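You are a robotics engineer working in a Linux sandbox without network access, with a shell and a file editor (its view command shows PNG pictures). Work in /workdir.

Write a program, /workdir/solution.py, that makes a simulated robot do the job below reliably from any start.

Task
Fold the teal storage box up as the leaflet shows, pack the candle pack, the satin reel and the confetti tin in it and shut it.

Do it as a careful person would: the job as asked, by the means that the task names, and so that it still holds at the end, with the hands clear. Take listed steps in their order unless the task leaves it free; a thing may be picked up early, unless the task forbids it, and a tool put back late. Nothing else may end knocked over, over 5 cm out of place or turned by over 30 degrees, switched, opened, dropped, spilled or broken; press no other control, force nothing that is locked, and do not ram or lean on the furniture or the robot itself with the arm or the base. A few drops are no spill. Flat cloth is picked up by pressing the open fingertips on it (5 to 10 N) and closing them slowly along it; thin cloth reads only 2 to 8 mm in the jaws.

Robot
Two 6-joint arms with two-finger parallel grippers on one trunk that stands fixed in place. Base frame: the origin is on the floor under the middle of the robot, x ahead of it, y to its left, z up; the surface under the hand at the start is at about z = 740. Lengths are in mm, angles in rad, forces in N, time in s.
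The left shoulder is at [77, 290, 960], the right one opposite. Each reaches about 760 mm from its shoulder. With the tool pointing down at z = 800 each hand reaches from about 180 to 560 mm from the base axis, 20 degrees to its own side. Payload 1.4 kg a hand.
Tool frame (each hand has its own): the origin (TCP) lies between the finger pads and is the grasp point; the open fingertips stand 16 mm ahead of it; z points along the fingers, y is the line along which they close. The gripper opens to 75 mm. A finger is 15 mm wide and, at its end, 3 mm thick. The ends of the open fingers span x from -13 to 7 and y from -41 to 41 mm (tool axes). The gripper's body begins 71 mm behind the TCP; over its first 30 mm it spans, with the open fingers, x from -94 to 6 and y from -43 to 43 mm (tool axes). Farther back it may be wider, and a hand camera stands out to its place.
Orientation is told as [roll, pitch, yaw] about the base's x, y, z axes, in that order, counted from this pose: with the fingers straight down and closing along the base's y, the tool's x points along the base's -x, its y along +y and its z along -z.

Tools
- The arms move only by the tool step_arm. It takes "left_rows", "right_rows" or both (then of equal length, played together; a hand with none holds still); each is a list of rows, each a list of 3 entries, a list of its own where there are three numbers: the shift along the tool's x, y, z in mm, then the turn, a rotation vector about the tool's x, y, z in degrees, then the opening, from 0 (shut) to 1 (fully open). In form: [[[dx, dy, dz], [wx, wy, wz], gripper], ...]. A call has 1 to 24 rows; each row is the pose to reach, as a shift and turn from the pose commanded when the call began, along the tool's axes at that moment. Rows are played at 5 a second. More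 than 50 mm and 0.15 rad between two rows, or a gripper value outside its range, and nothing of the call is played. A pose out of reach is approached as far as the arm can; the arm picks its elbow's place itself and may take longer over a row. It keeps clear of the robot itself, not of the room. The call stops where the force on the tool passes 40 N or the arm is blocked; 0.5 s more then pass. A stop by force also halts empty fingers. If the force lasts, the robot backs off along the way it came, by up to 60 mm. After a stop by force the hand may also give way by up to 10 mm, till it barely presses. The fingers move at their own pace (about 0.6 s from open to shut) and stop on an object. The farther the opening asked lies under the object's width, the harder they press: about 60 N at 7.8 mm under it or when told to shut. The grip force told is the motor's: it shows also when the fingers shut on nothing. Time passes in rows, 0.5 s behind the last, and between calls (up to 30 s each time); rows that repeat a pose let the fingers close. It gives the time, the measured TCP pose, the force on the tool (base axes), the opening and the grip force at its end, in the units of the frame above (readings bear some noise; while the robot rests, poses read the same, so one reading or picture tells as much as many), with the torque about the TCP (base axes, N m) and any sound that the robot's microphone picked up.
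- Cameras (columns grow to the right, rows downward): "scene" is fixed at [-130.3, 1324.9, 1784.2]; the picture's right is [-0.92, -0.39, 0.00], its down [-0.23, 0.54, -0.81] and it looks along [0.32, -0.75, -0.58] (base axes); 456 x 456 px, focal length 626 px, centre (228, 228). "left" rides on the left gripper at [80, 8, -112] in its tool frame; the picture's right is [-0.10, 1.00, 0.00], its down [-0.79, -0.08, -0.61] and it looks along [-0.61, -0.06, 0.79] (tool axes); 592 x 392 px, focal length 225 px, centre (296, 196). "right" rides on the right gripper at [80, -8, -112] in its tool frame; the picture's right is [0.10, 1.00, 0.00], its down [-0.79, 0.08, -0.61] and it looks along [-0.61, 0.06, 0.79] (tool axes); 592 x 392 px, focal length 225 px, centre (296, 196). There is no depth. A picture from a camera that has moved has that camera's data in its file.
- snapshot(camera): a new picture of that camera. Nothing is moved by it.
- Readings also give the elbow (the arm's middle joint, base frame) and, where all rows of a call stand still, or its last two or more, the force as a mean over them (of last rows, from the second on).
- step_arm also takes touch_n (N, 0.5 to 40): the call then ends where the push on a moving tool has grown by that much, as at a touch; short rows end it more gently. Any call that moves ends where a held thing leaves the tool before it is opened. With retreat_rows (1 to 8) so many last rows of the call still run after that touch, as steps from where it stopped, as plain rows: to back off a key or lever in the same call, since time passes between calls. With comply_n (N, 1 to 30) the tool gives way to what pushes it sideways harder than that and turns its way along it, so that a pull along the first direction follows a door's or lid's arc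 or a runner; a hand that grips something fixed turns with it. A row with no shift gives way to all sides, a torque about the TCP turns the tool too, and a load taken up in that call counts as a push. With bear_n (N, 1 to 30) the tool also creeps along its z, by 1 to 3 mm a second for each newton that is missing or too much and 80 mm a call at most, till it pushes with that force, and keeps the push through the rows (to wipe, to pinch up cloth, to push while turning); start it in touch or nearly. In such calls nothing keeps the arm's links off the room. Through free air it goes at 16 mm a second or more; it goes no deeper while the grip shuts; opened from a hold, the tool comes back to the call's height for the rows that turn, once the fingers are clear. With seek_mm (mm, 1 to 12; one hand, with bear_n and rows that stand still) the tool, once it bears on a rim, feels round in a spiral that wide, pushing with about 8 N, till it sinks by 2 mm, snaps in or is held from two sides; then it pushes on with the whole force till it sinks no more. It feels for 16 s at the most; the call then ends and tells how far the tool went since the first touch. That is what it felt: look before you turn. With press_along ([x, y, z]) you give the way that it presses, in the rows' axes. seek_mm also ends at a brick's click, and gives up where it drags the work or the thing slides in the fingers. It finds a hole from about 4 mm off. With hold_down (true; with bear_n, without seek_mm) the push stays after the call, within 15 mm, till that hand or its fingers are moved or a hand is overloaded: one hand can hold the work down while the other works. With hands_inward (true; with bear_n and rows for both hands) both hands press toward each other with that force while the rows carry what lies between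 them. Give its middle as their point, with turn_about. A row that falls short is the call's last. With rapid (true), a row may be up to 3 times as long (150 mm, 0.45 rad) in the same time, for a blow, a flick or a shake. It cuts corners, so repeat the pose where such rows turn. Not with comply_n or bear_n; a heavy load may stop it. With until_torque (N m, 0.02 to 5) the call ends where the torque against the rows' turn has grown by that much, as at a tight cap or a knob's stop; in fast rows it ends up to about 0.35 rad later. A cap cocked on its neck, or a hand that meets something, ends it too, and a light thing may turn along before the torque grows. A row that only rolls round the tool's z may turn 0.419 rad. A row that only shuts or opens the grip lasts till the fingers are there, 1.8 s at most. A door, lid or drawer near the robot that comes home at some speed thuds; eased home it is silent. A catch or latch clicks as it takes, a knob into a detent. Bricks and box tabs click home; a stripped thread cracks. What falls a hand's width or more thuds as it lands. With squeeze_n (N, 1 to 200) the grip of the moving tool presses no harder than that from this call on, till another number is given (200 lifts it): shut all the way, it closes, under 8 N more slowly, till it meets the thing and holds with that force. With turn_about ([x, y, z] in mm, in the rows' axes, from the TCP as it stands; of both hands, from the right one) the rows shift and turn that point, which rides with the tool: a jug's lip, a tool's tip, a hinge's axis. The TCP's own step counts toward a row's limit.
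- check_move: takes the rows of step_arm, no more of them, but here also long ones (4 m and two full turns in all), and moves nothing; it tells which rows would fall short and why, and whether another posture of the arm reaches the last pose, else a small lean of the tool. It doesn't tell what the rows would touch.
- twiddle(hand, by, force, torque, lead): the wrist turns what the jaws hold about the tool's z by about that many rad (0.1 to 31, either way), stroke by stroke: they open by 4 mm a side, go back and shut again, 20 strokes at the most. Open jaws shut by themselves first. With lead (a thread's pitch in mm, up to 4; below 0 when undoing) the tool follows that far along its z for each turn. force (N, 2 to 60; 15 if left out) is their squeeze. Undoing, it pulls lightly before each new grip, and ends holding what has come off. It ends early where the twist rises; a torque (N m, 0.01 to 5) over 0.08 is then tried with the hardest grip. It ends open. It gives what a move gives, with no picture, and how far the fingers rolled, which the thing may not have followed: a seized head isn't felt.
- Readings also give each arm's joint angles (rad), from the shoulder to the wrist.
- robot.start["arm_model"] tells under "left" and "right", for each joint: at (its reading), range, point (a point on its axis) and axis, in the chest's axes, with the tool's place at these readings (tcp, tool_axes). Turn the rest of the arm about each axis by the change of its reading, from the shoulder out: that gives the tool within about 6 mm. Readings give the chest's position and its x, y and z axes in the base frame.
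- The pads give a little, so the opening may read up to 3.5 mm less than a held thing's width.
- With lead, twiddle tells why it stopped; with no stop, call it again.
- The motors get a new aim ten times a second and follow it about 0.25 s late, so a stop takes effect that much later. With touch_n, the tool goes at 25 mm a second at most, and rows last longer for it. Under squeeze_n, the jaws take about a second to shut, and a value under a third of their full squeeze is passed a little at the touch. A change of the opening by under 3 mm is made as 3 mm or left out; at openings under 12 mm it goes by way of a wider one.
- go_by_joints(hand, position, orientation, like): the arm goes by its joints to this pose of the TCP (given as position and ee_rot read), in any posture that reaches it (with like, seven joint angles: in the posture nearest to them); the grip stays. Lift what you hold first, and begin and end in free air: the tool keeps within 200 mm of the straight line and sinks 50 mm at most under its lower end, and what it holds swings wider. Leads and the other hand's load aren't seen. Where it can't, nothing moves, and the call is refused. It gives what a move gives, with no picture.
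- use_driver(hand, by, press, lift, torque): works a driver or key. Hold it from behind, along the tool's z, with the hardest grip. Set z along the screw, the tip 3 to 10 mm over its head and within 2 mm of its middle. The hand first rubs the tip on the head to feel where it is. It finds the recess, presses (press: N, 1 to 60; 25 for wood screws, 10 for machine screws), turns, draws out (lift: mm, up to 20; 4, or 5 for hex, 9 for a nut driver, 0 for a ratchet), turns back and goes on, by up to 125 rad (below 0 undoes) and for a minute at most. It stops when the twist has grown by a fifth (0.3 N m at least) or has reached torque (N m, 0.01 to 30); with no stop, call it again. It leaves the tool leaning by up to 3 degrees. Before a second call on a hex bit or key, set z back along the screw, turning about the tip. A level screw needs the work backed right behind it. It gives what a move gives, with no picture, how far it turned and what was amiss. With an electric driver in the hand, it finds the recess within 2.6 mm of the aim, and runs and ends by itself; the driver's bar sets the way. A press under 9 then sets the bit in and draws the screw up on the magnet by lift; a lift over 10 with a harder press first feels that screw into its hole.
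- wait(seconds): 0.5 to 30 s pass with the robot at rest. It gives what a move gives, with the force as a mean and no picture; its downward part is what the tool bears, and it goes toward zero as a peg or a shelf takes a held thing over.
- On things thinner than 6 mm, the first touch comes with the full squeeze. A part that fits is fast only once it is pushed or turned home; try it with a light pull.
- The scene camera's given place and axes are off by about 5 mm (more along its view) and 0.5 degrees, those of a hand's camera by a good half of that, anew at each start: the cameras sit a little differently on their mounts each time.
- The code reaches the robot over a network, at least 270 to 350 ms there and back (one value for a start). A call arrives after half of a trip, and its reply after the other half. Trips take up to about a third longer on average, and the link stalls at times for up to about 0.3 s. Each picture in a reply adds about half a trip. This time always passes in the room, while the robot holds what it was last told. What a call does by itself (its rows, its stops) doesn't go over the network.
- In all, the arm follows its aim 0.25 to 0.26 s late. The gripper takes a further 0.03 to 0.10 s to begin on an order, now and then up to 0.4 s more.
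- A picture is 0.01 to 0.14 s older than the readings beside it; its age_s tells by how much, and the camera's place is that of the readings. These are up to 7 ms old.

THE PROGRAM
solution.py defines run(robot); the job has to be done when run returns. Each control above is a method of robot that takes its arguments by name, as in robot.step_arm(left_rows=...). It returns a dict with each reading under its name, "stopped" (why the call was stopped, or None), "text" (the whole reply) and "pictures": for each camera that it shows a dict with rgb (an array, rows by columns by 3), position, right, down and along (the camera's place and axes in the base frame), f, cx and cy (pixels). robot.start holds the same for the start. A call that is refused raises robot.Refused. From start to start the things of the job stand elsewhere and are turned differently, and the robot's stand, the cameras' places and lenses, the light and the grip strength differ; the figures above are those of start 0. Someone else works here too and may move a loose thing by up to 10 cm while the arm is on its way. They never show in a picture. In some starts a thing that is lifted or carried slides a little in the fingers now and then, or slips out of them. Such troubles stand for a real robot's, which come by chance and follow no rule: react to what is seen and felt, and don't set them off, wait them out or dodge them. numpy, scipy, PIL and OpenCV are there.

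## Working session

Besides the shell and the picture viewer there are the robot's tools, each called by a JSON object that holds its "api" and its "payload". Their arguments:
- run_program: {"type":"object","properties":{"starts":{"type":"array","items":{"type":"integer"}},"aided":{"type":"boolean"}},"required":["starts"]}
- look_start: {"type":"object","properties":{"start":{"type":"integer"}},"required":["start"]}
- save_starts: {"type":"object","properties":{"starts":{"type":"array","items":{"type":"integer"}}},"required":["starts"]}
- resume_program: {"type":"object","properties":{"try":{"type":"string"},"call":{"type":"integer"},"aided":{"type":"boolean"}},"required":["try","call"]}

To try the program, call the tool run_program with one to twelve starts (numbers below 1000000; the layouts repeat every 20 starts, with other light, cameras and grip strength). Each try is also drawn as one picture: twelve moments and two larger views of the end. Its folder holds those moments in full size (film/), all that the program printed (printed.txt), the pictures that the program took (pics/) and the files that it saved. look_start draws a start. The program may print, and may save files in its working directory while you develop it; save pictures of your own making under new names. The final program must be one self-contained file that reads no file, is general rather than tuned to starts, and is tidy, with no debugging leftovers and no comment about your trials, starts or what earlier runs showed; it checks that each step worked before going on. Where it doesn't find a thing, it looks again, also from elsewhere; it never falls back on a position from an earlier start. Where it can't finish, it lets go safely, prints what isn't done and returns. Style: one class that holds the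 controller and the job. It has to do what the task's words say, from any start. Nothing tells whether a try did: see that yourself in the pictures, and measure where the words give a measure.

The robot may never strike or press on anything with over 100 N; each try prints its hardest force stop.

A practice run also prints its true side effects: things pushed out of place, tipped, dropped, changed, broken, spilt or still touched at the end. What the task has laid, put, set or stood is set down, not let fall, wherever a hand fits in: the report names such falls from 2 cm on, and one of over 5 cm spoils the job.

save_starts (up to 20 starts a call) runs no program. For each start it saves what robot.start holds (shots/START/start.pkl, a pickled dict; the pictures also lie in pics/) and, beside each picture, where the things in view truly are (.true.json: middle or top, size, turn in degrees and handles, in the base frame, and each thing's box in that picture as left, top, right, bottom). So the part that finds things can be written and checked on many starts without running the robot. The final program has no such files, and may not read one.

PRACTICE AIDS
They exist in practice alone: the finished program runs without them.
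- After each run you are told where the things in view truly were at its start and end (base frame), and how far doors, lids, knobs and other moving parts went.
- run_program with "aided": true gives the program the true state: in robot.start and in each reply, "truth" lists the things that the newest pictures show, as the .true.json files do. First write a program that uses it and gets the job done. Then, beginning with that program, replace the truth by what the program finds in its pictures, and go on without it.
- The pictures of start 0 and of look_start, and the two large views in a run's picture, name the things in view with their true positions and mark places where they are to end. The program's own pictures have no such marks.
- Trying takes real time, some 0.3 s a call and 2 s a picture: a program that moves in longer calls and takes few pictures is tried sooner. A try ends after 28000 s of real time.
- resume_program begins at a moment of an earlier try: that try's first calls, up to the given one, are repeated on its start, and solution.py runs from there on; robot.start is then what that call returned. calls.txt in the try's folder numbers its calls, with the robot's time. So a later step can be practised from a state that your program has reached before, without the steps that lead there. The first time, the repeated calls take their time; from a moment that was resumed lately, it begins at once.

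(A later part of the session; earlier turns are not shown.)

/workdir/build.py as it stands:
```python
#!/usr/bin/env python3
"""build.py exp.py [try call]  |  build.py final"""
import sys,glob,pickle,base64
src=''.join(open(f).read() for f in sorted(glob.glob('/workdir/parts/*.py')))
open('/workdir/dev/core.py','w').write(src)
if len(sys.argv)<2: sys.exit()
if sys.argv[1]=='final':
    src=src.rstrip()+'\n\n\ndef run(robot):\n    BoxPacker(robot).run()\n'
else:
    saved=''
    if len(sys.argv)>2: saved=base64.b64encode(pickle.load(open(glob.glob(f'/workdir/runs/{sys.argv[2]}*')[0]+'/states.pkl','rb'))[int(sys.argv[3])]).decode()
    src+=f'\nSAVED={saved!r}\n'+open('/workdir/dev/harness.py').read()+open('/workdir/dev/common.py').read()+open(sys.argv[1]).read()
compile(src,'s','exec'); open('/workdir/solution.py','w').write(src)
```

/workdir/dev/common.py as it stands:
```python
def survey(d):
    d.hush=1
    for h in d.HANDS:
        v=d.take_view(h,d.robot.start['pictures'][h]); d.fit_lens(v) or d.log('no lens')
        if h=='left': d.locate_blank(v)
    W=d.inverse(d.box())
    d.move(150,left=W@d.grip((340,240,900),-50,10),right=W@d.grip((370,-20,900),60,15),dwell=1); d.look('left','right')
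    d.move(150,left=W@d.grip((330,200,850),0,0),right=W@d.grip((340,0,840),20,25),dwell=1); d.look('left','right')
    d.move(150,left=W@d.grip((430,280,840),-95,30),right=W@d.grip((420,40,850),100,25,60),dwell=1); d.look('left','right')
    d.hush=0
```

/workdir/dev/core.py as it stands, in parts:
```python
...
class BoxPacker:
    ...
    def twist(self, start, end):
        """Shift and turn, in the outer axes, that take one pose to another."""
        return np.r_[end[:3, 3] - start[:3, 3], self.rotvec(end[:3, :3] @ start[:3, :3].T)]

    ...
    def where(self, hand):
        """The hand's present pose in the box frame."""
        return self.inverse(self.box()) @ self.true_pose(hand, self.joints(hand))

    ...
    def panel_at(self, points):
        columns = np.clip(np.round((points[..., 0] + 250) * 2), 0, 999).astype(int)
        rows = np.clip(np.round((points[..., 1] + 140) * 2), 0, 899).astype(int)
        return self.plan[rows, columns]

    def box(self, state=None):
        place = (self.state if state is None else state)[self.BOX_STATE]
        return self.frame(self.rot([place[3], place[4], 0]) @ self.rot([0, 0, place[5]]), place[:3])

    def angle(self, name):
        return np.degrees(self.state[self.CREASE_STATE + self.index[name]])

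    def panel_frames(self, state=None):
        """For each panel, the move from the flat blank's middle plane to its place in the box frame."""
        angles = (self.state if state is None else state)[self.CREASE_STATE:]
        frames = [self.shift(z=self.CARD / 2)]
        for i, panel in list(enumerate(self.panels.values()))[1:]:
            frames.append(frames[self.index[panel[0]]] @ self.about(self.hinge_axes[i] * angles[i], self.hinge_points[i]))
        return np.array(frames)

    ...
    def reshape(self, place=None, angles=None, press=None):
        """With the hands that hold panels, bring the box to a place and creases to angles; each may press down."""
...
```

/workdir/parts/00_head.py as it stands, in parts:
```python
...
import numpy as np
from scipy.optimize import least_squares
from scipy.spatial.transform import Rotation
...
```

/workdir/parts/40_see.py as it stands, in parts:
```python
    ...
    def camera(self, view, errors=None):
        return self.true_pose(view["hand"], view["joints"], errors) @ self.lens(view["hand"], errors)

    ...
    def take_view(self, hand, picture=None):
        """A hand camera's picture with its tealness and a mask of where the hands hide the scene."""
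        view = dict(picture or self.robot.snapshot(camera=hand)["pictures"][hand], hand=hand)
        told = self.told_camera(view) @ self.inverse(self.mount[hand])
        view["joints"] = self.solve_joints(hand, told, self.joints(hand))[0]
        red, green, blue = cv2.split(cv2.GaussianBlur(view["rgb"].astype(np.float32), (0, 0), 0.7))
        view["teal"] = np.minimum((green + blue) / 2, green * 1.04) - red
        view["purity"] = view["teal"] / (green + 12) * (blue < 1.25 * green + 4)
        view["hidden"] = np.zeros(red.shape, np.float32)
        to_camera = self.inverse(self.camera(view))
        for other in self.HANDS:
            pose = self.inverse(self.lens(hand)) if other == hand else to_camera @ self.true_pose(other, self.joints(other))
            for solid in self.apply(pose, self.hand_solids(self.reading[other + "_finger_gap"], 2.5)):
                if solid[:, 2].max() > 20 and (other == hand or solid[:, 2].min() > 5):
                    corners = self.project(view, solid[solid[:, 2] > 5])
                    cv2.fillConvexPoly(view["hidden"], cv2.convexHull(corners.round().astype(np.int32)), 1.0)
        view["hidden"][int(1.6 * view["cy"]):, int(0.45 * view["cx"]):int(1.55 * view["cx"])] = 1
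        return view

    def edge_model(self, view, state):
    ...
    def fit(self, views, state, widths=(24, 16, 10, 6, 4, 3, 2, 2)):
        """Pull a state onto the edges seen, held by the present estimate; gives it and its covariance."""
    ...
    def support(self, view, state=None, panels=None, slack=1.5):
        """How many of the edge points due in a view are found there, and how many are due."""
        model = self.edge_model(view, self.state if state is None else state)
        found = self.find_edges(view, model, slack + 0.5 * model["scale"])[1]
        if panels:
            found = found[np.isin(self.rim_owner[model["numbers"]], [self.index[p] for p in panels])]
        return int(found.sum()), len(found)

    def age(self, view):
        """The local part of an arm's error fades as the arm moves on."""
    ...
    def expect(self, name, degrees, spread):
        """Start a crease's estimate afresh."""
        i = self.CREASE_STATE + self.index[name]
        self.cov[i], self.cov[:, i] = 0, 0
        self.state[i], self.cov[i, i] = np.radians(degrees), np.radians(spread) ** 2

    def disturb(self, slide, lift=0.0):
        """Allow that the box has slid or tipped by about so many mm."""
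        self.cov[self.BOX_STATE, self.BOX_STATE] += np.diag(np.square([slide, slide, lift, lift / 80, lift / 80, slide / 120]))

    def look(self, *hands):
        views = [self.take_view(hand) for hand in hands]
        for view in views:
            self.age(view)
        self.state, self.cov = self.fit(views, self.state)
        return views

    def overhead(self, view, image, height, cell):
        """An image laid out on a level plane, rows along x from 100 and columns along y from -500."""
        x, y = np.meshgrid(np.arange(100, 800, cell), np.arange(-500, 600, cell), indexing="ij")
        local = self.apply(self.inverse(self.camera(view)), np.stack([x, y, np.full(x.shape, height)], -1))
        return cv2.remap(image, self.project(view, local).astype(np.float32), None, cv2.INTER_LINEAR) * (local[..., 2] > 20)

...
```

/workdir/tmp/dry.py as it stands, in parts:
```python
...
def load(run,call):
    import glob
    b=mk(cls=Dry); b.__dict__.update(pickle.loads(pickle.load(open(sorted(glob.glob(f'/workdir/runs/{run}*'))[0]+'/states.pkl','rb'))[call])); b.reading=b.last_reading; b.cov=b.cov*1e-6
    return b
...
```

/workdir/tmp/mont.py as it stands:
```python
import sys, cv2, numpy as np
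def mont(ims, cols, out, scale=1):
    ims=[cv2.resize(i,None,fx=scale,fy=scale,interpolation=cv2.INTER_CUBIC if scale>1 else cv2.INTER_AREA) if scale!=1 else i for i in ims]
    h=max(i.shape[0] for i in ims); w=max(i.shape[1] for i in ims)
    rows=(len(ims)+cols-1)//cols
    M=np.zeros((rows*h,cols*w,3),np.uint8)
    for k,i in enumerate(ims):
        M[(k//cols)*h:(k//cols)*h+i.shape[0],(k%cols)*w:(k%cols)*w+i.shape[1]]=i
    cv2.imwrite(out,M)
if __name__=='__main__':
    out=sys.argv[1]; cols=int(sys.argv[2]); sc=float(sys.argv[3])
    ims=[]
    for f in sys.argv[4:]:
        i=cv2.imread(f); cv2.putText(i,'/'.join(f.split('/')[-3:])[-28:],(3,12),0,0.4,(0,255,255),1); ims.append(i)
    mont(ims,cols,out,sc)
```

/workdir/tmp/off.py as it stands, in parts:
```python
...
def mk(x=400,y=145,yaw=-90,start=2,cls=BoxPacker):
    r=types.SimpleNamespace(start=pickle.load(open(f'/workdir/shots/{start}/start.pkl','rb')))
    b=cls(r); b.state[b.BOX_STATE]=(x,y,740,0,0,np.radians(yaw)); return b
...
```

```bash
cd /workdir; cat tmp/off.py; ls tmp | tr '\n' ' '; nproc; for r in 055 056; do echo "== $r"; sed -n '/^def experiment/,$p' runs/${r}_*/solution.py | cut -c1-260;  cat runs/${r}_*/log.txt | sed -E 's/box [0-9,]+ y-?[0-9]+ t[0-9]+ //; s/ F\[[^]]*\]//g; s/ L[a-z]+=[0-9]+//g' | cut -c1-190; done
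```

```text
import pickle,sys,types,numpy as np
sys.path.insert(0,'/workdir/dev'); from core import BoxPacker
np.set_printoptions(precision=2,suppress=True,linewidth=200)
def mk(x=400,y=145,yaw=-90,start=2,cls=BoxPacker):
    r=types.SimpleNamespace(start=pickle.load(open(f'/workdir/shots/{start}/start.pkl','rb')))
    b=cls(r); b.state[b.BOX_STATE]=(x,y,740,0,0,np.radians(yaw)); return b
import cv2
# link(0 hand,1 j5,2 j4), gapdep, x,y,z,r
SPH=[(0,1,0,0,-8,7),(0,1,-4,5,-37,8),(0,1,-22,3,-37,6),(0,1,0,18,-63,8),(0,1,-28,18,-65,8),(0,1,-57,20,-69,8),(0,1,-90,18,-69,7),(0,0,-6,36,-89,10),(0,0,-83,34,-91,10),(0,0,-44,34,-91,10),
     (0,0,-44,0,-125,30),(0,0,-44,0,-165,35),(0,0,-43,0,-202,33),(0,0,88,5,-130,19),(0,0,35,4,-134,8),(0,0,60,6,-134,8),(1,0,2,0,2,31),(1,0,33,0,5,33),(1,0,14,0,42,33),(2,0,6,15,0,35),(2,0,-50,0,0,32),(2,0,-100,0,0,32),(2,0,-150,0,0,32)]
SPH=np.array(SPH+[(l,-g,x,-y,z,r) for l,g,x,y,z,r in SPH if g or y],float)
def spheres(b,h,q,gap):
    pose,P,A=b.links(h,q); s=1 if h=='left' else -1
    y=A[3]; x=(P[3]-P[2]); x/=np.linalg.norm(x); F3=b.frame(np.c_[x,y,np.cross(x,y)],P[3])
    x=A[4]*s; F4=b.frame(np.c_[x,y,np.cross(x,y)],P[4])
    Fr=np.array([pose,F4,F3])[SPH[:,0].astype(int)]; loc=SPH[:,2:5].copy(); loc[:,1]+=SPH[:,1]*gap/2
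    return np.einsum('kij,kj->ki',Fr[:,:3,:3],loc)+Fr[:,:3,3]
def plat(c): return (np.linalg.norm(np.maximum(np.abs(c-(0,0,814))-(170,430,32),0),axis=-1)-SPH[:,5]).min()
def table(c): return (c[:,2]-SPH[:,5])[SPH[:,4]<-50].min()-740
def arms(a,c): return (np.linalg.norm(a[:,None]-c,axis=-1)-SPH[:,5]-SPH[:,5:]).min()
def ik(b,h,g,q=None):
    if q is None:
        w=b.box()@g; p=(w@b.shift(-44,0,-185))[:3,3]-b.chain[h]['points'][0]; az=np.arctan2(p[1],p[0]); s=-1 if h=='left' else 1
        best=None
        for j6 in (0,1.4,-1.4):
            r=b.reach(h,g,np.array([s*az,.7,1.4,.9,1.57,j6]))
            if best is None or r[1]<best[1]: best=r
            if r[1]<1: break
        return best
    return b.reach(h,g,q)
def margin(b,h,q):
    lo,hi=b.chain[h]['range'].T; m=np.minimum(q-lo,hi-q); return np.degrees(m.min()),m.argmin()+1
def hand_points(gap):
    """points, radius, tag"""
    P=[];T=[]
    zs=np.r_[0,-2,np.arange(-5,-77,-4)]
    for z in zs:
        back=np.interp(-z,[0,29,60,66,76],[-5,-24,-45,-95,-95]); th=np.interp(-z,[0,29,68,76],[1.8,6.8,24,25])
        for x in np.linspace(back,6.5,int((6.5-back)/5)+2):
            for y in np.linspace(0 if x>-52 else 10,th,int(th/6)+2):
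                for s in(-1,1): P.append((x,s*(gap/2+y),z)); T.append(0 if z>-45 else 1)
    for x in np.linspace(-94,6.5,18):
        for y in np.linspace(-43,43,16):
            for z in ((-82,) if abs(y)<42 and -93<x<6 else (-82,-90,-100)): P.append((x,y,z));T.append(2)
    return np.array(P),np.array(T)
_HP={};_DT={}
def panel_dist(b,pts,frames):
    if not _DT:
        for i in range(len(b.panels)): _DT[i]=cv2.distanceTransform(np.pad(b.plan!=i,200,constant_values=1).astype('u1'),cv2.DIST_L2,5)/2
    out=[]
    for i,F in enumerate(frames):
        l=(pts-F[:3,3])@F[:3,:3]
        d=_DT[i][np.clip(((l[:,1]+240)*2).astype(int),0,1299),np.clip(((l[:,0]+350)*2).astype(int),0,1399)]
        out.append(np.hypot(d,l[:,2])-1.4)
    return np.array(out)
SH={'F':'front','B':'back','lid':'lid','tuck':'tuck'}
for s in('left ','right '):
    for k,v in dict(fe='front ear',be='back ear',o='outer',t='top',i='inner',w='wing').items(): SH[s[0].upper()+k]=s+v
HS={v:k for k,v in SH.items()}
def setang(b,**a):
    for k,v in a.items(): b.expect(SH[k],v,1)
def ev(b,h,w,q=None,touch=(),other=None):
    w=w if isinstance(w,tuple) else (w,); g,gap,F=w+(None,0,np.zeros(3))[len(w):]
    q,m=ik(b,h,g,q); qc=q+b.yielding(h,q,np.array(F,float)); c=spheres(b,h,q,gap); cc=spheres(b,h,qc,gap)
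    k=round(gap)
    if k not in _HP: _HP[k]=hand_points(k)
    P,T=_HP[k]; big=(SPH[:,4]<-110)|(SPH[:,0]>0)
    pts=np.r_[b.apply(g,P),b.apply(b.inverse(b.box()),c[big])]; rad=np.r_[np.zeros(len(P)),SPH[big,5]]; T=np.r_[T,np.where((SPH[big,0]==0)&(SPH[big,2]>0),3,4)]
    D=panel_dist(b,pts,b.panel_frames())-rad; names=list(b.panels)
    for n in touch: D[b.index[SH.get(n,n)],T==0]=99
    i,j=np.unravel_index(D.argmin(),D.shape)
    r=dict(q=q,miss=m,jm=margin(b,h,qc),plat=min(plat(c),plat(cc)),table=(b.apply(b.box(),pts)[:,2]-740-rad)[T>0].min(),panel=(D[i,j],HS.get(names[i],'base')+'/'+['tip','fing','body','cam','wrist'][T[j]]),c=c,cc=cc)
    r['arm']=99 if other is None else min(arms(c,other['c']),arms(cc,other['cc']))
    return r
def path(b,h,ws,touch=(),other=None,verbose=False):
    """ws: list of (waypoint, angles dict)"""
    q=None;R=[]
    for w,a in ws:
        setang(b,**a); r=ev(b,h,w,q,touch,other); q=r['q']; R.append(r)
        if verbose: print('  ',a,np.degrees(q).round(),fmt([r]))
    return R
def fmt(R):
    i=min(range(len(R)),key=lambda i:R[i]['jm']); k=min(range(len(R)),key=lambda i:R[i]['panel'])
    return 'miss %.0f j%d %.0f@%d pl %.0f tb %.0f pan %.0f %s@%d arm %.0f'%(max(r['miss'] for r in R),R[i]['jm'][1],R[i]['jm'][0],i,min(r['plat'] for r in R),min(r['table'] for r in R),*R[k]['panel'],k,min(r['arm'] for r in R))
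def score(R):
    return min(min(2*r['jm'][0]-r['miss'],r['plat'],r['table'],r['panel'][0],r['arm']) for r in R)
a.png b.png code.txt col.pkl col.py d1.py d2.py d3.py dry.py fing.py g1.py jj.py kin1.py kin2.py kp.py mont.py off.py plan1.py pnp1.pkl pnp1.py poses.json r1.py r2.py r3.py s1.py s2.py st.py t1.py t2.py t3.py 2
== 055
def experiment(d):
    at=lambda x,y,z: d.grip((x,y,z),90,31)
    d.move(80,right=[(at(90,-15,75),20),(at(88,0,75),0)]); d.settle('right')
    d.move(25,2,right=[at(88,0,66),(at(88,0,66),0,np.array([0,0,-8.0]))]); d.peek('right',tag='pressed')
    d.move(60,right=[at(88,0,76),(at(90,-15,76),24)]); d.peek('right',tag='off')
    d.move(60,3,right=[at(90,-4,25),(at(90,-4,25),0)]); d.peek('right',tag='pinch')
    d.let_go('right',30); d.peek('right',tag='off')
    
[228] pressed F=86 Rbe=90 Rfe=90 Ri=110 Ro=90 Rt=69 | r [ 91.2 -10.1  66.2] off[  3.2 -10.1   0.2] g6.2
[230] off F=86 Rbe=86 Rfe=86 Ri=64 Ro=51 Rt=52 | r [ 91.3 -15.4  74.5] off[ 1.3 -0.4 -1.5] g24.2
[232] pinch F=86 Rbe=95 Rfe=103 Ri=79 Ro=56 Rt=40 | r [73.3 -8.3 67.6] off[-16.7  -4.3  42.6] g0.0
[234] off F=86 Rbe=86 Rfe=86 Ri=65 Ro=51 Rt=47 | r [ 75.9 -30.6 102.2] off[-0.2  1.6 -3.5] g30.4
[234] end 375.1 cpu 1
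== 056
def experiment(d):
    d.move(40,right=led(d,76,22,-13,26,(0,-2))); d.peek('right',tag='tilted')
    d.move(40,4,{'squeeze_n':14},right=(led(d,85,22,-13,17)[0],0,np.array([0,0,-2.0]))); d.await_jaws('right'); d.peek('right',tag='shut')
    d.move(40,3,{'squeeze_n':6},right=(led(d,85,18,-13,17)[0],0,np.array([0,0,-12.0]))); d.peek('right',tag='down')
    d.move(40,3,{'squeeze_n':200},right=led(d,90,22,0,0)); d.peek('right',tag='pinch')
    d.let_go('right',30); d.peek('right',tag='off')
    
[204] tilted F=87 Rbe=91 Rfe=92 Ri=66 Ro=90 Rt=93 | r [81.2 -4.1 29.8] off[-7.5 -0.1  4.8] g28.6
[206] jaws r [82.4 -2.7 29.6] off[-10.9   1.3   5.7] g27.7
[207] shut F=87 Rbe=93 Rfe=93 Ri=72 Ro=90 Rt=89 | r [82.4 -2.7 29.6] off[-10.9   1.3   5.7] g27.7
[209] down F=87 Rbe=92 Rfe=92 Ri=75 Ro=90 Rt=87 | r [82.9 -5.  25.4] off[-10.4  -1.    5.4] g27.9
[211] pinch F=87 Rbe=89 Rfe=89 Ri=112 Ro=90 Rt=67 | r [86.6 -2.1 27. ] off[-3.4  1.9  5. ] g8.4
[213] off F=87 Rbe=88 Rfe=88 Ri=65 Ro=79 Rt=56 | r [ 87.4 -21.6  63.9] off[ 0.1  4.1 -1.4] g30.4
[213] end 345.8 cpu 1
```

```bash
cd /workdir; python3 - <<'E'
s=open('parts/40_see.py').read()
a=s.index('    def look(self'); b=s.index('    def overhead')
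s=s[:a]+'''    def mismatch(self, views, state):
        """How badly the box's silhouette in a state covers the teal in some views, from 0 to 1."""
        wrong, either = 0, 1
        to_panels = np.linalg.inv(self.box(state) @ self.panel_frames(state))
        for view in views:
            if "rays" not in view:
                rows, columns = np.multiply(np.nonzero(view["hidden"][::9, ::9] == 0), 9)
                view["rays"] = np.c_[columns - view["cx"], rows - view["cy"], np.full(len(rows), view["f"])]
                view["is teal"] = view["purity"][rows, columns] > 0.25
            eyes = to_panels @ self.camera(view, state[self.ARM_STATE[view["hand"]]])
            rays = view["rays"] @ eyes[:, :3, :3].transpose(0, 2, 1)
            depth = -eyes[:, 2:3, 3] / rays[..., 2]
            hit = self.panel_at(eyes[:, None, :2, 3] + rays[..., :2] * depth[..., None])
            covered = ((hit == np.arange(len(eyes))[:, None]) & (depth > 0)).any(0)
            wrong, either = wrong + (covered ^ view["is teal"]).sum(), either + (covered | view["is teal"]).sum()
        return wrong / either

    def search(self, views, state, place=True, creases=()):
        """Vary the box's place on the table and some creases, one at a time, for the best silhouette."""
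        spans = {self.CREASE_STATE + self.index[name]: 1.2 for name in creases}
        if place:
            spans.update(zip(self.BOX_STATE.start + np.array([0, 1, 5]), (100, 100, 0.4)))
        for zoom in (1, 0.6, 0.4, 0.25, 0.15, 0.08):
            for i, span in spans.items():
                trials = state + np.outer((0, 1, -1, 2, -2, 3, -3, 4, -4), np.eye(len(state))[i]) * span * zoom / 4
                state = min(trials, key=lambda trial: self.mismatch(views, trial) + 0.01 * abs(trial[i] - self.state[i]) / span)
        return state

    def look(self, *hands):
        views = [self.take_view(hand) for hand in hands]
        for view in views:
            self.age(view)
        self.state, self.cov = self.fit(views, self.state)
        return views

'''+s[b:]
open('parts/40_see.py','w').write(s)
E
./build.py; cat > tmp/m1.py <<'E'
from off import *
import glob,time
def loadview(b,st,v):
    S=pickle.loads(st[v['call']]); b.__dict__.update(S); b.reading=b.last_reading
    return b.take_view(v['hand'],v['pic'])
def groups(run):
    d=sorted(glob.glob(f'/workdir/runs/{run}*'))[0]
    st=pickle.load(open(d+'/states.pkl','rb')); V=pickle.load(open(d+'/views.pkl','rb'))
    G=[]
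    for v in V:
        if G and G[-1][-1]['call']==v['call']-1 and len(G[-1])<2 and G[-1][-1]['hand']!=v['hand']: G[-1].append(v)
        else: G.append([v])
    return st,G
if __name__=='__main__':
    b=mk()
    for run in sys.argv[1:]:
        st,G=groups(run); o=[]
        for g in G:
            if g[-1]['call'] not in st: continue
            vs=[loadview(b,st,v) for v in g]; t=time.time()
            o.append('%d:%s'%(g[-1]['call'],'/'.join('%.0f'%(100*b.mismatch([v],b.state)) for v in vs)))
        print(run,' '.join(o),time.time()-t)
E
cd tmp; python3 m1.py 036 037 045 046 047 054 060 061 065 066 073 076
```

```text
036 43:15/39 45:18 50:15/57 56:18/48 60:37/12 64:32/15 0.005425453186035156
037 25:3 32:7/31 35:2/36 38:2/40 41:14/34 44:15/45 46:38 50:7/21 53:2/31 56:62/61 59:3/26 64:2/38 0.005202770233154297
045 69:3/35 71:2 76:2/39 81:2/5 85:1/8 90:3/11 94:2/9 99:3/7 103:3/6 106:3/7 109:4/10 112:4/9 115:4/9 118:4/9 121:4/7 126:4/8 129:5/10 0.006949424743652344
046 96:2/9 99:2/6 102:2/5 110:1/3 113:3/11 116:2/9 119:5/9 0.005755901336669922
047 121:5/4 127:4/4 131:7/4 137:8/4 141:16/4 0.006045818328857422
054 189:8/7 191:8/5 195:8/8 198:13 200:10 202:8 205:6 207:8 210:7 212:7 215:6 217:7 220:6 222:6 0.0029671192169189453
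060 234:27/3 236:9 238:4 240:3 246:28 250:28/8 254:33/3 258:30/9 261:15 263:10 268:17 0.002933979034423828
061 260:30 262:16 264:9 269:15 271:5 273:4 281:30 285:32/17 289:41/14 293:38/15 296:18 298:63 303:97 311:38 315:66/65 319:67/61 323:66/63 326:62/35 0.005931854248046875
065 330:46/50 336:33/5 339:5/26 344:27/24 349:31/12 354:26/10 357:34/35 360:39/32 363:19/19 366:33/30 368:32 0.0036423206329345703
066 354:28/9 357:22/24 360:15/24 363:14/14 366:29/34 368:29 0.002992391586303711
073 357:25/26 361:15/16 364:15/15 367:13/15 369:2/15 372:18/36 376:17/30 379:16/25 382:18/24 385:23/42 0.005365610122680664
076 372:18/43 376:18/28 379:19/22 383:24/23 386:32/24 389:43/41 0.006382465362548828
```

```bash
cd /workdir/tmp; cat > m2.py <<'E'
from m1 import *
from mont import mont
def sil(b,v,state=None):
    state=b.state if state is None else state
    r,c=np.indices(v['hidden'].shape); rays=np.c_[c.ravel()-v['cx'],r.ravel()-v['cy'],np.full(r.size,v['f'])]
    eyes=np.linalg.inv(b.box(state)@b.panel_frames(state))@b.camera(v,state[b.ARM_STATE[v['hand']]])
    rays=rays@eyes[:,:3,:3].transpose(0,2,1); depth=-eyes[:,2:3,3]/rays[...,2]
    hit=b.panel_at(eyes[:,None,:2,3]+rays[...,:2]*depth[...,None])
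    return ((hit==np.arange(len(eyes))[:,None])&(depth>0)).any(0).reshape(r.shape)
if __name__=='__main__':
  b=mk(); ims=[]
  for a in sys.argv[1:]:
    run,c=a.split('/'); st,G=groups(run)
    v=[v for g in G for v in g if v['call']==int(c)][0]; v=loadview(b,st,v)
    im=v['rgb'][...,::-1].copy(); s=sil(b,v); t=v['purity']>.25; h=v['hidden']==0; ch=(np.indices(s.shape).sum(0)%4==0)
    im[s&~t&h&ch]=(0,0,255); im[~s&t&h&ch]=(0,255,255); ims.append(cv2.rotate(im,cv2.ROTATE_180))
  mont(ims,3,'a.png',0.8)
E
python3 m2.py 036/50 037/32 060/233 061/303 065/330 076/389
```

```text
(no output)
```

View /workdir/tmp/a.png

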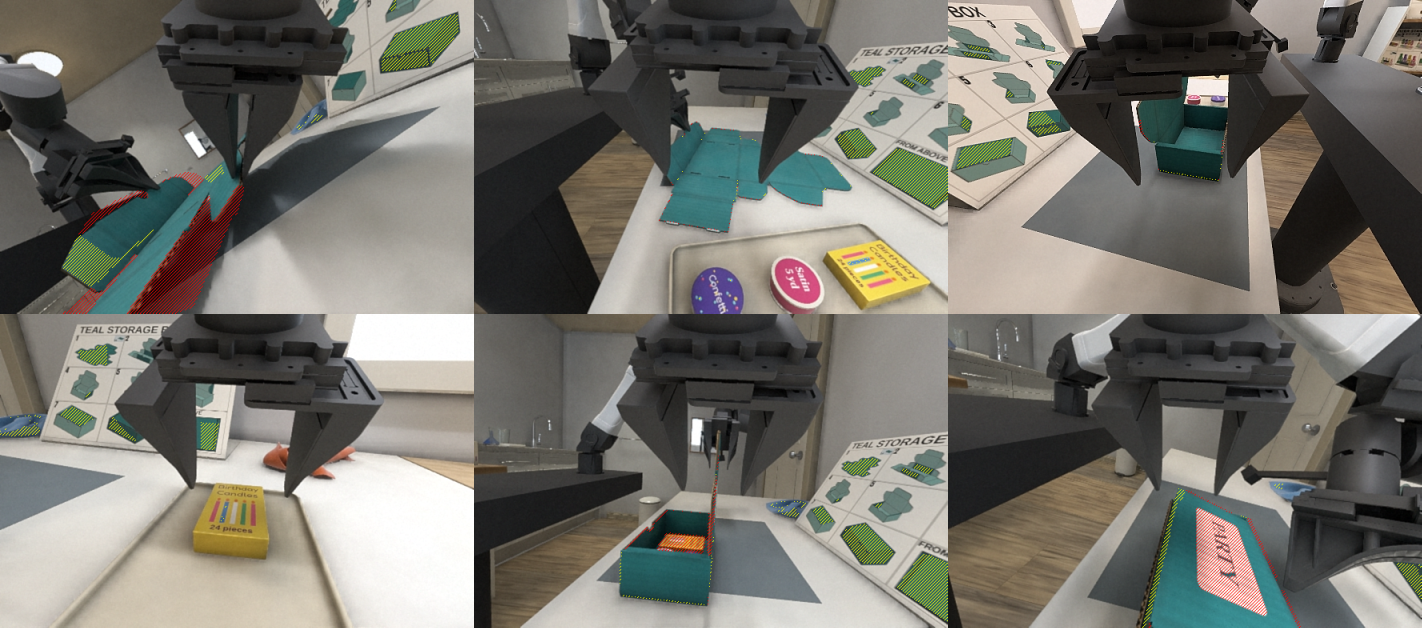

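```bash
cd /workdir; python3 - <<'E'
s=open('parts/40_see.py').read()
a=s.index('    def mismatch(self'); b=s.index('    def search')
s=s[:a]+'''    def sample_rays(self, view):
        """A grid of a view's rays, which of them meet teal, and which end too far off for that to be telling."""
        teal, hidden = view["purity"] > 0.25, view["hidden"] > 0
        rows, columns = np.multiply(np.nonzero((teal & ~hidden | ~binary_fill_holes(teal | hidden))[::9, ::9]), 9)
        rays, camera = np.c_[columns - view["cx"], rows - view["cy"], np.full(len(rows), view["f"])], self.camera(view)
        ways = rays @ camera[:3, :3].T
        ends = camera[:3, 3] + ways * (self.TABLE - camera[2, 3]) / np.minimum(ways[:, 2:], -1)
        return rays, teal[rows, columns], (ends[:, 0] > 690) | (np.abs(ends[:, 1] - 100) > 450)

    def mismatch(self, views, state):
        """How badly the box's silhouette in a state covers the teal in some views, from 0 to 1."""
        wrong, right = 0, 30
        to_panels = np.linalg.inv(self.box(state) @ self.panel_frames(state))
        for view in views:
            rays, teal, far = view["rays"]
            eyes = to_panels @ self.camera(view, state[self.ARM_STATE[view["hand"]]])
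            rays = rays @ eyes[:, :3, :3].transpose(0, 2, 1)
            depth = -eyes[:, 2:3, 3] / rays[..., 2]
            hit = self.panel_at(eyes[:, None, :2, 3] + rays[..., :2] * depth[..., None])
            covered = ((hit == np.arange(len(eyes))[:, None]) & (depth > 0)).any(0)
            wrong, right = wrong + np.where(covered, ~teal, teal & ~far).sum(), right + (covered & teal).sum()
        return wrong / (wrong + right)

'''+s[b:]
s=s.replace('''int(1.55 * view["cx"])] = 1
''','''int(1.55 * view["cx"])] = 1
        view["rays"] = self.sample_rays(view)
''')
open('parts/40_see.py','w').write(s)
s=open('parts/00_head.py').read()
s=s.replace('from scipy.optimize','from scipy.ndimage import binary_fill_holes\nfrom scipy.optimize')
open('parts/00_head.py','w').write(s)
E
./build.py; cd tmp; python3 m1.py 036 037 045 046 047 054 060 061 065 066 073 076
```

```text
036 43:4/4 45:5 50:14/43 56:12/34 60:7/8 64:7/5 0.003874063491821289
037 25:1 32:2/2 35:1/0 38:1/2 41:2/2 44:2/6 46:26 50:4/4 53:2/11 56:44/41 59:1/11 64:1/2 0.005912065505981445
045 69:3/1 71:1 76:1/5 81:0/3 85:1/2 90:2/7 94:1/3 99:2/3 103:2/3 106:2/2 109:2/6 112:2/4 115:2/3 118:2/3 121:2/5 126:2/3 129:2/7 0.005372285842895508
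046 96:1/4 99:1/3 102:1/4 110:0/3 113:1/9 116:1/8 119:4/8 0.0063092708587646484
047 121:4/4 127:3/4 131:5/3 137:5/3 141:6/3 0.004337310791015625
054 189:6/4 191:6/2 195:6/3 198:8 200:5 202:3 205:4 207:4 210:3 212:4 215:2 217:3 220:3 222:3 0.0031049251556396484
060 234:2/3 236:3 238:3 240:1 246:1 250:1/3 254:1/3 258:1/2 261:4 263:4 268:7 0.0029325485229492188
061 260:1 262:4 264:3 269:6 271:3 273:3 281:0 285:0/8 289:0/9 293:1/13 296:11 298:10 303:0 311:1 315:35/56 319:36/56 323:35/56 326:34/30 0.0060863494873046875
065 330:19/16 336:12/5 339:4/20 344:20/1 349:23/4 354:18/9 357:14/6 360:23/19 363:5/6 366:6/2 368:5 0.002136707305908203
066 354:19/8 357:4/5 360:5/3 363:13/8 366:24/23 368:23 0.0028715133666992188
073 357:5/5 361:11/8 364:11/7 367:10/3 369:0/3 372:1/25 376:3/13 379:9/7 382:3/6 385:5/30 0.007191658020019531
076 372:0/39 376:2/21 379:2/7 383:7/11 386:13/9 389:15/10 0.0070078372955322266
```

```bash
cd /workdir; python3 - <<'E'
s=open('parts/40_see.py').read()
a=s.index('    def look(self'); b=s.index('    def overhead')
s=s[:a]+'''    def agreement(self, views, state):
        """How well a state explains some views: the share of its edges found, less its silhouette's mismatch."""
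        found, due = np.sum([self.support(view, state) for view in views], axis=0)
        return (found + 15) / (due + 25) - self.mismatch(views, state)

    def observe(self, hands, creases=()):
        """Update the estimate from new pictures. Where they agree badly with it, search for a box that no hand holds
        and for the angles of some creases. Gives how far the box then turned out to be from where it was thought."""
        views = self.views = [self.take_view(hand) for hand in hands]
        for view in views:
            self.age(view)
        best, before, moved = self.fit(views, self.state), self.box(), 0.0
        merit = self.agreement(views, best[0])
        if creases or (merit < 0.55 and not self.holding):
            self.state = self.search(views, self.state, not self.holding, creases)
            self.disturb(0 if self.holding else 12)
            for name in creases:
                self.expect(name, self.angle(name), 8)
            other = self.fit(views, self.state)
            if self.agreement(views, other[0]) > merit + 0.12:
                best, moved = other, np.linalg.norm(self.twist(before, self.box(other[0]))[:2])
        self.state, self.cov = best
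        return moved

    def look(self, *hands, creases=()):
        if self.observe(hands, creases) > 25:
            raise RuntimeError("the box has shifted")
        return self.views

'''+s[b:]
open('parts/40_see.py','w').write(s)
E
./build.py; cd tmp; cat > m3.py <<'E'
from m1 import *
b=mk(); rng=np.random.default_rng(0)
for a in sys.argv[1:]:
    run,c=a.split('/'); st,G=groups(run); g=[g for g in G if g[-1]['call']==int(c)][0]; o=[]
    for k in range(9):
        b.__dict__.pop('take_view',None)
        vs={v['hand']:loadview(b,st,v) for v in g}; b.holding={}; b.take_view=lambda h:vs[h]
        s0=b.state[b.BOX_STATE].copy(); r=[0,12,20,30,50,70,100,100,100][k]; t=rng.uniform(0,7)
        b.state[b.BOX_STATE]+=(r*np.cos(t),r*np.sin(t),0,0,0,rng.normal()*r/600); t=time.time()
        m=b.observe(list(vs)); e=b.state[b.BOX_STATE]-s0; o.append('%.0f/%.0f'%(np.hypot(*e[:2]),np.degrees(e[5])))
    print(a,len(vs),' '.join(o),'%.1f'%(time.time()-t))
E
python3 m3.py 061/315 061/326 037/25 037/41 045/69 060/234 060/246 066/354 073/369 076/389
```

```text
061/315 2 58/4 58/4 58/4 58/4 58/4 58/4 58/4 58/4 58/4 1.0
061/326 2 58/4 58/4 58/4 58/4 58/4 58/4 58/4 58/4 58/4 1.0
037/25 1 0/0 0/0 0/0 0/0 0/0 0/0 0/0 0/0 0/0 0.5
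037/41 2 0/-0 0/-0 0/-0 0/-0 0/-0 0/-0 0/-0 0/-0 0/-0 1.0
045/69 2 3/0 1/0 1/0 3/0 3/0 3/0 3/0 3/0 3/0 1.0
060/234 2 0/-0 0/-0 0/-0 0/-0 0/-0 0/-0 0/-0 0/-0 0/-0 1.0
060/246 1 0/0 0/0 1/0 1/1 0/-0 1/1 1/0 0/0 0/-0 0.6
066/354 2 0/-0 0/-0 0/-0 0/-0 0/-0 0/-0 0/-0 0/-0 0/-0 1.0
073/369 2 0/0 0/0 0/0 0/0 0/0 0/0 0/0 0/0 0/0 0.9
076/389 2 10/2 10/1 10/2 10/2 10/2 9/1 10/1 10/2 10/2 0.9
```

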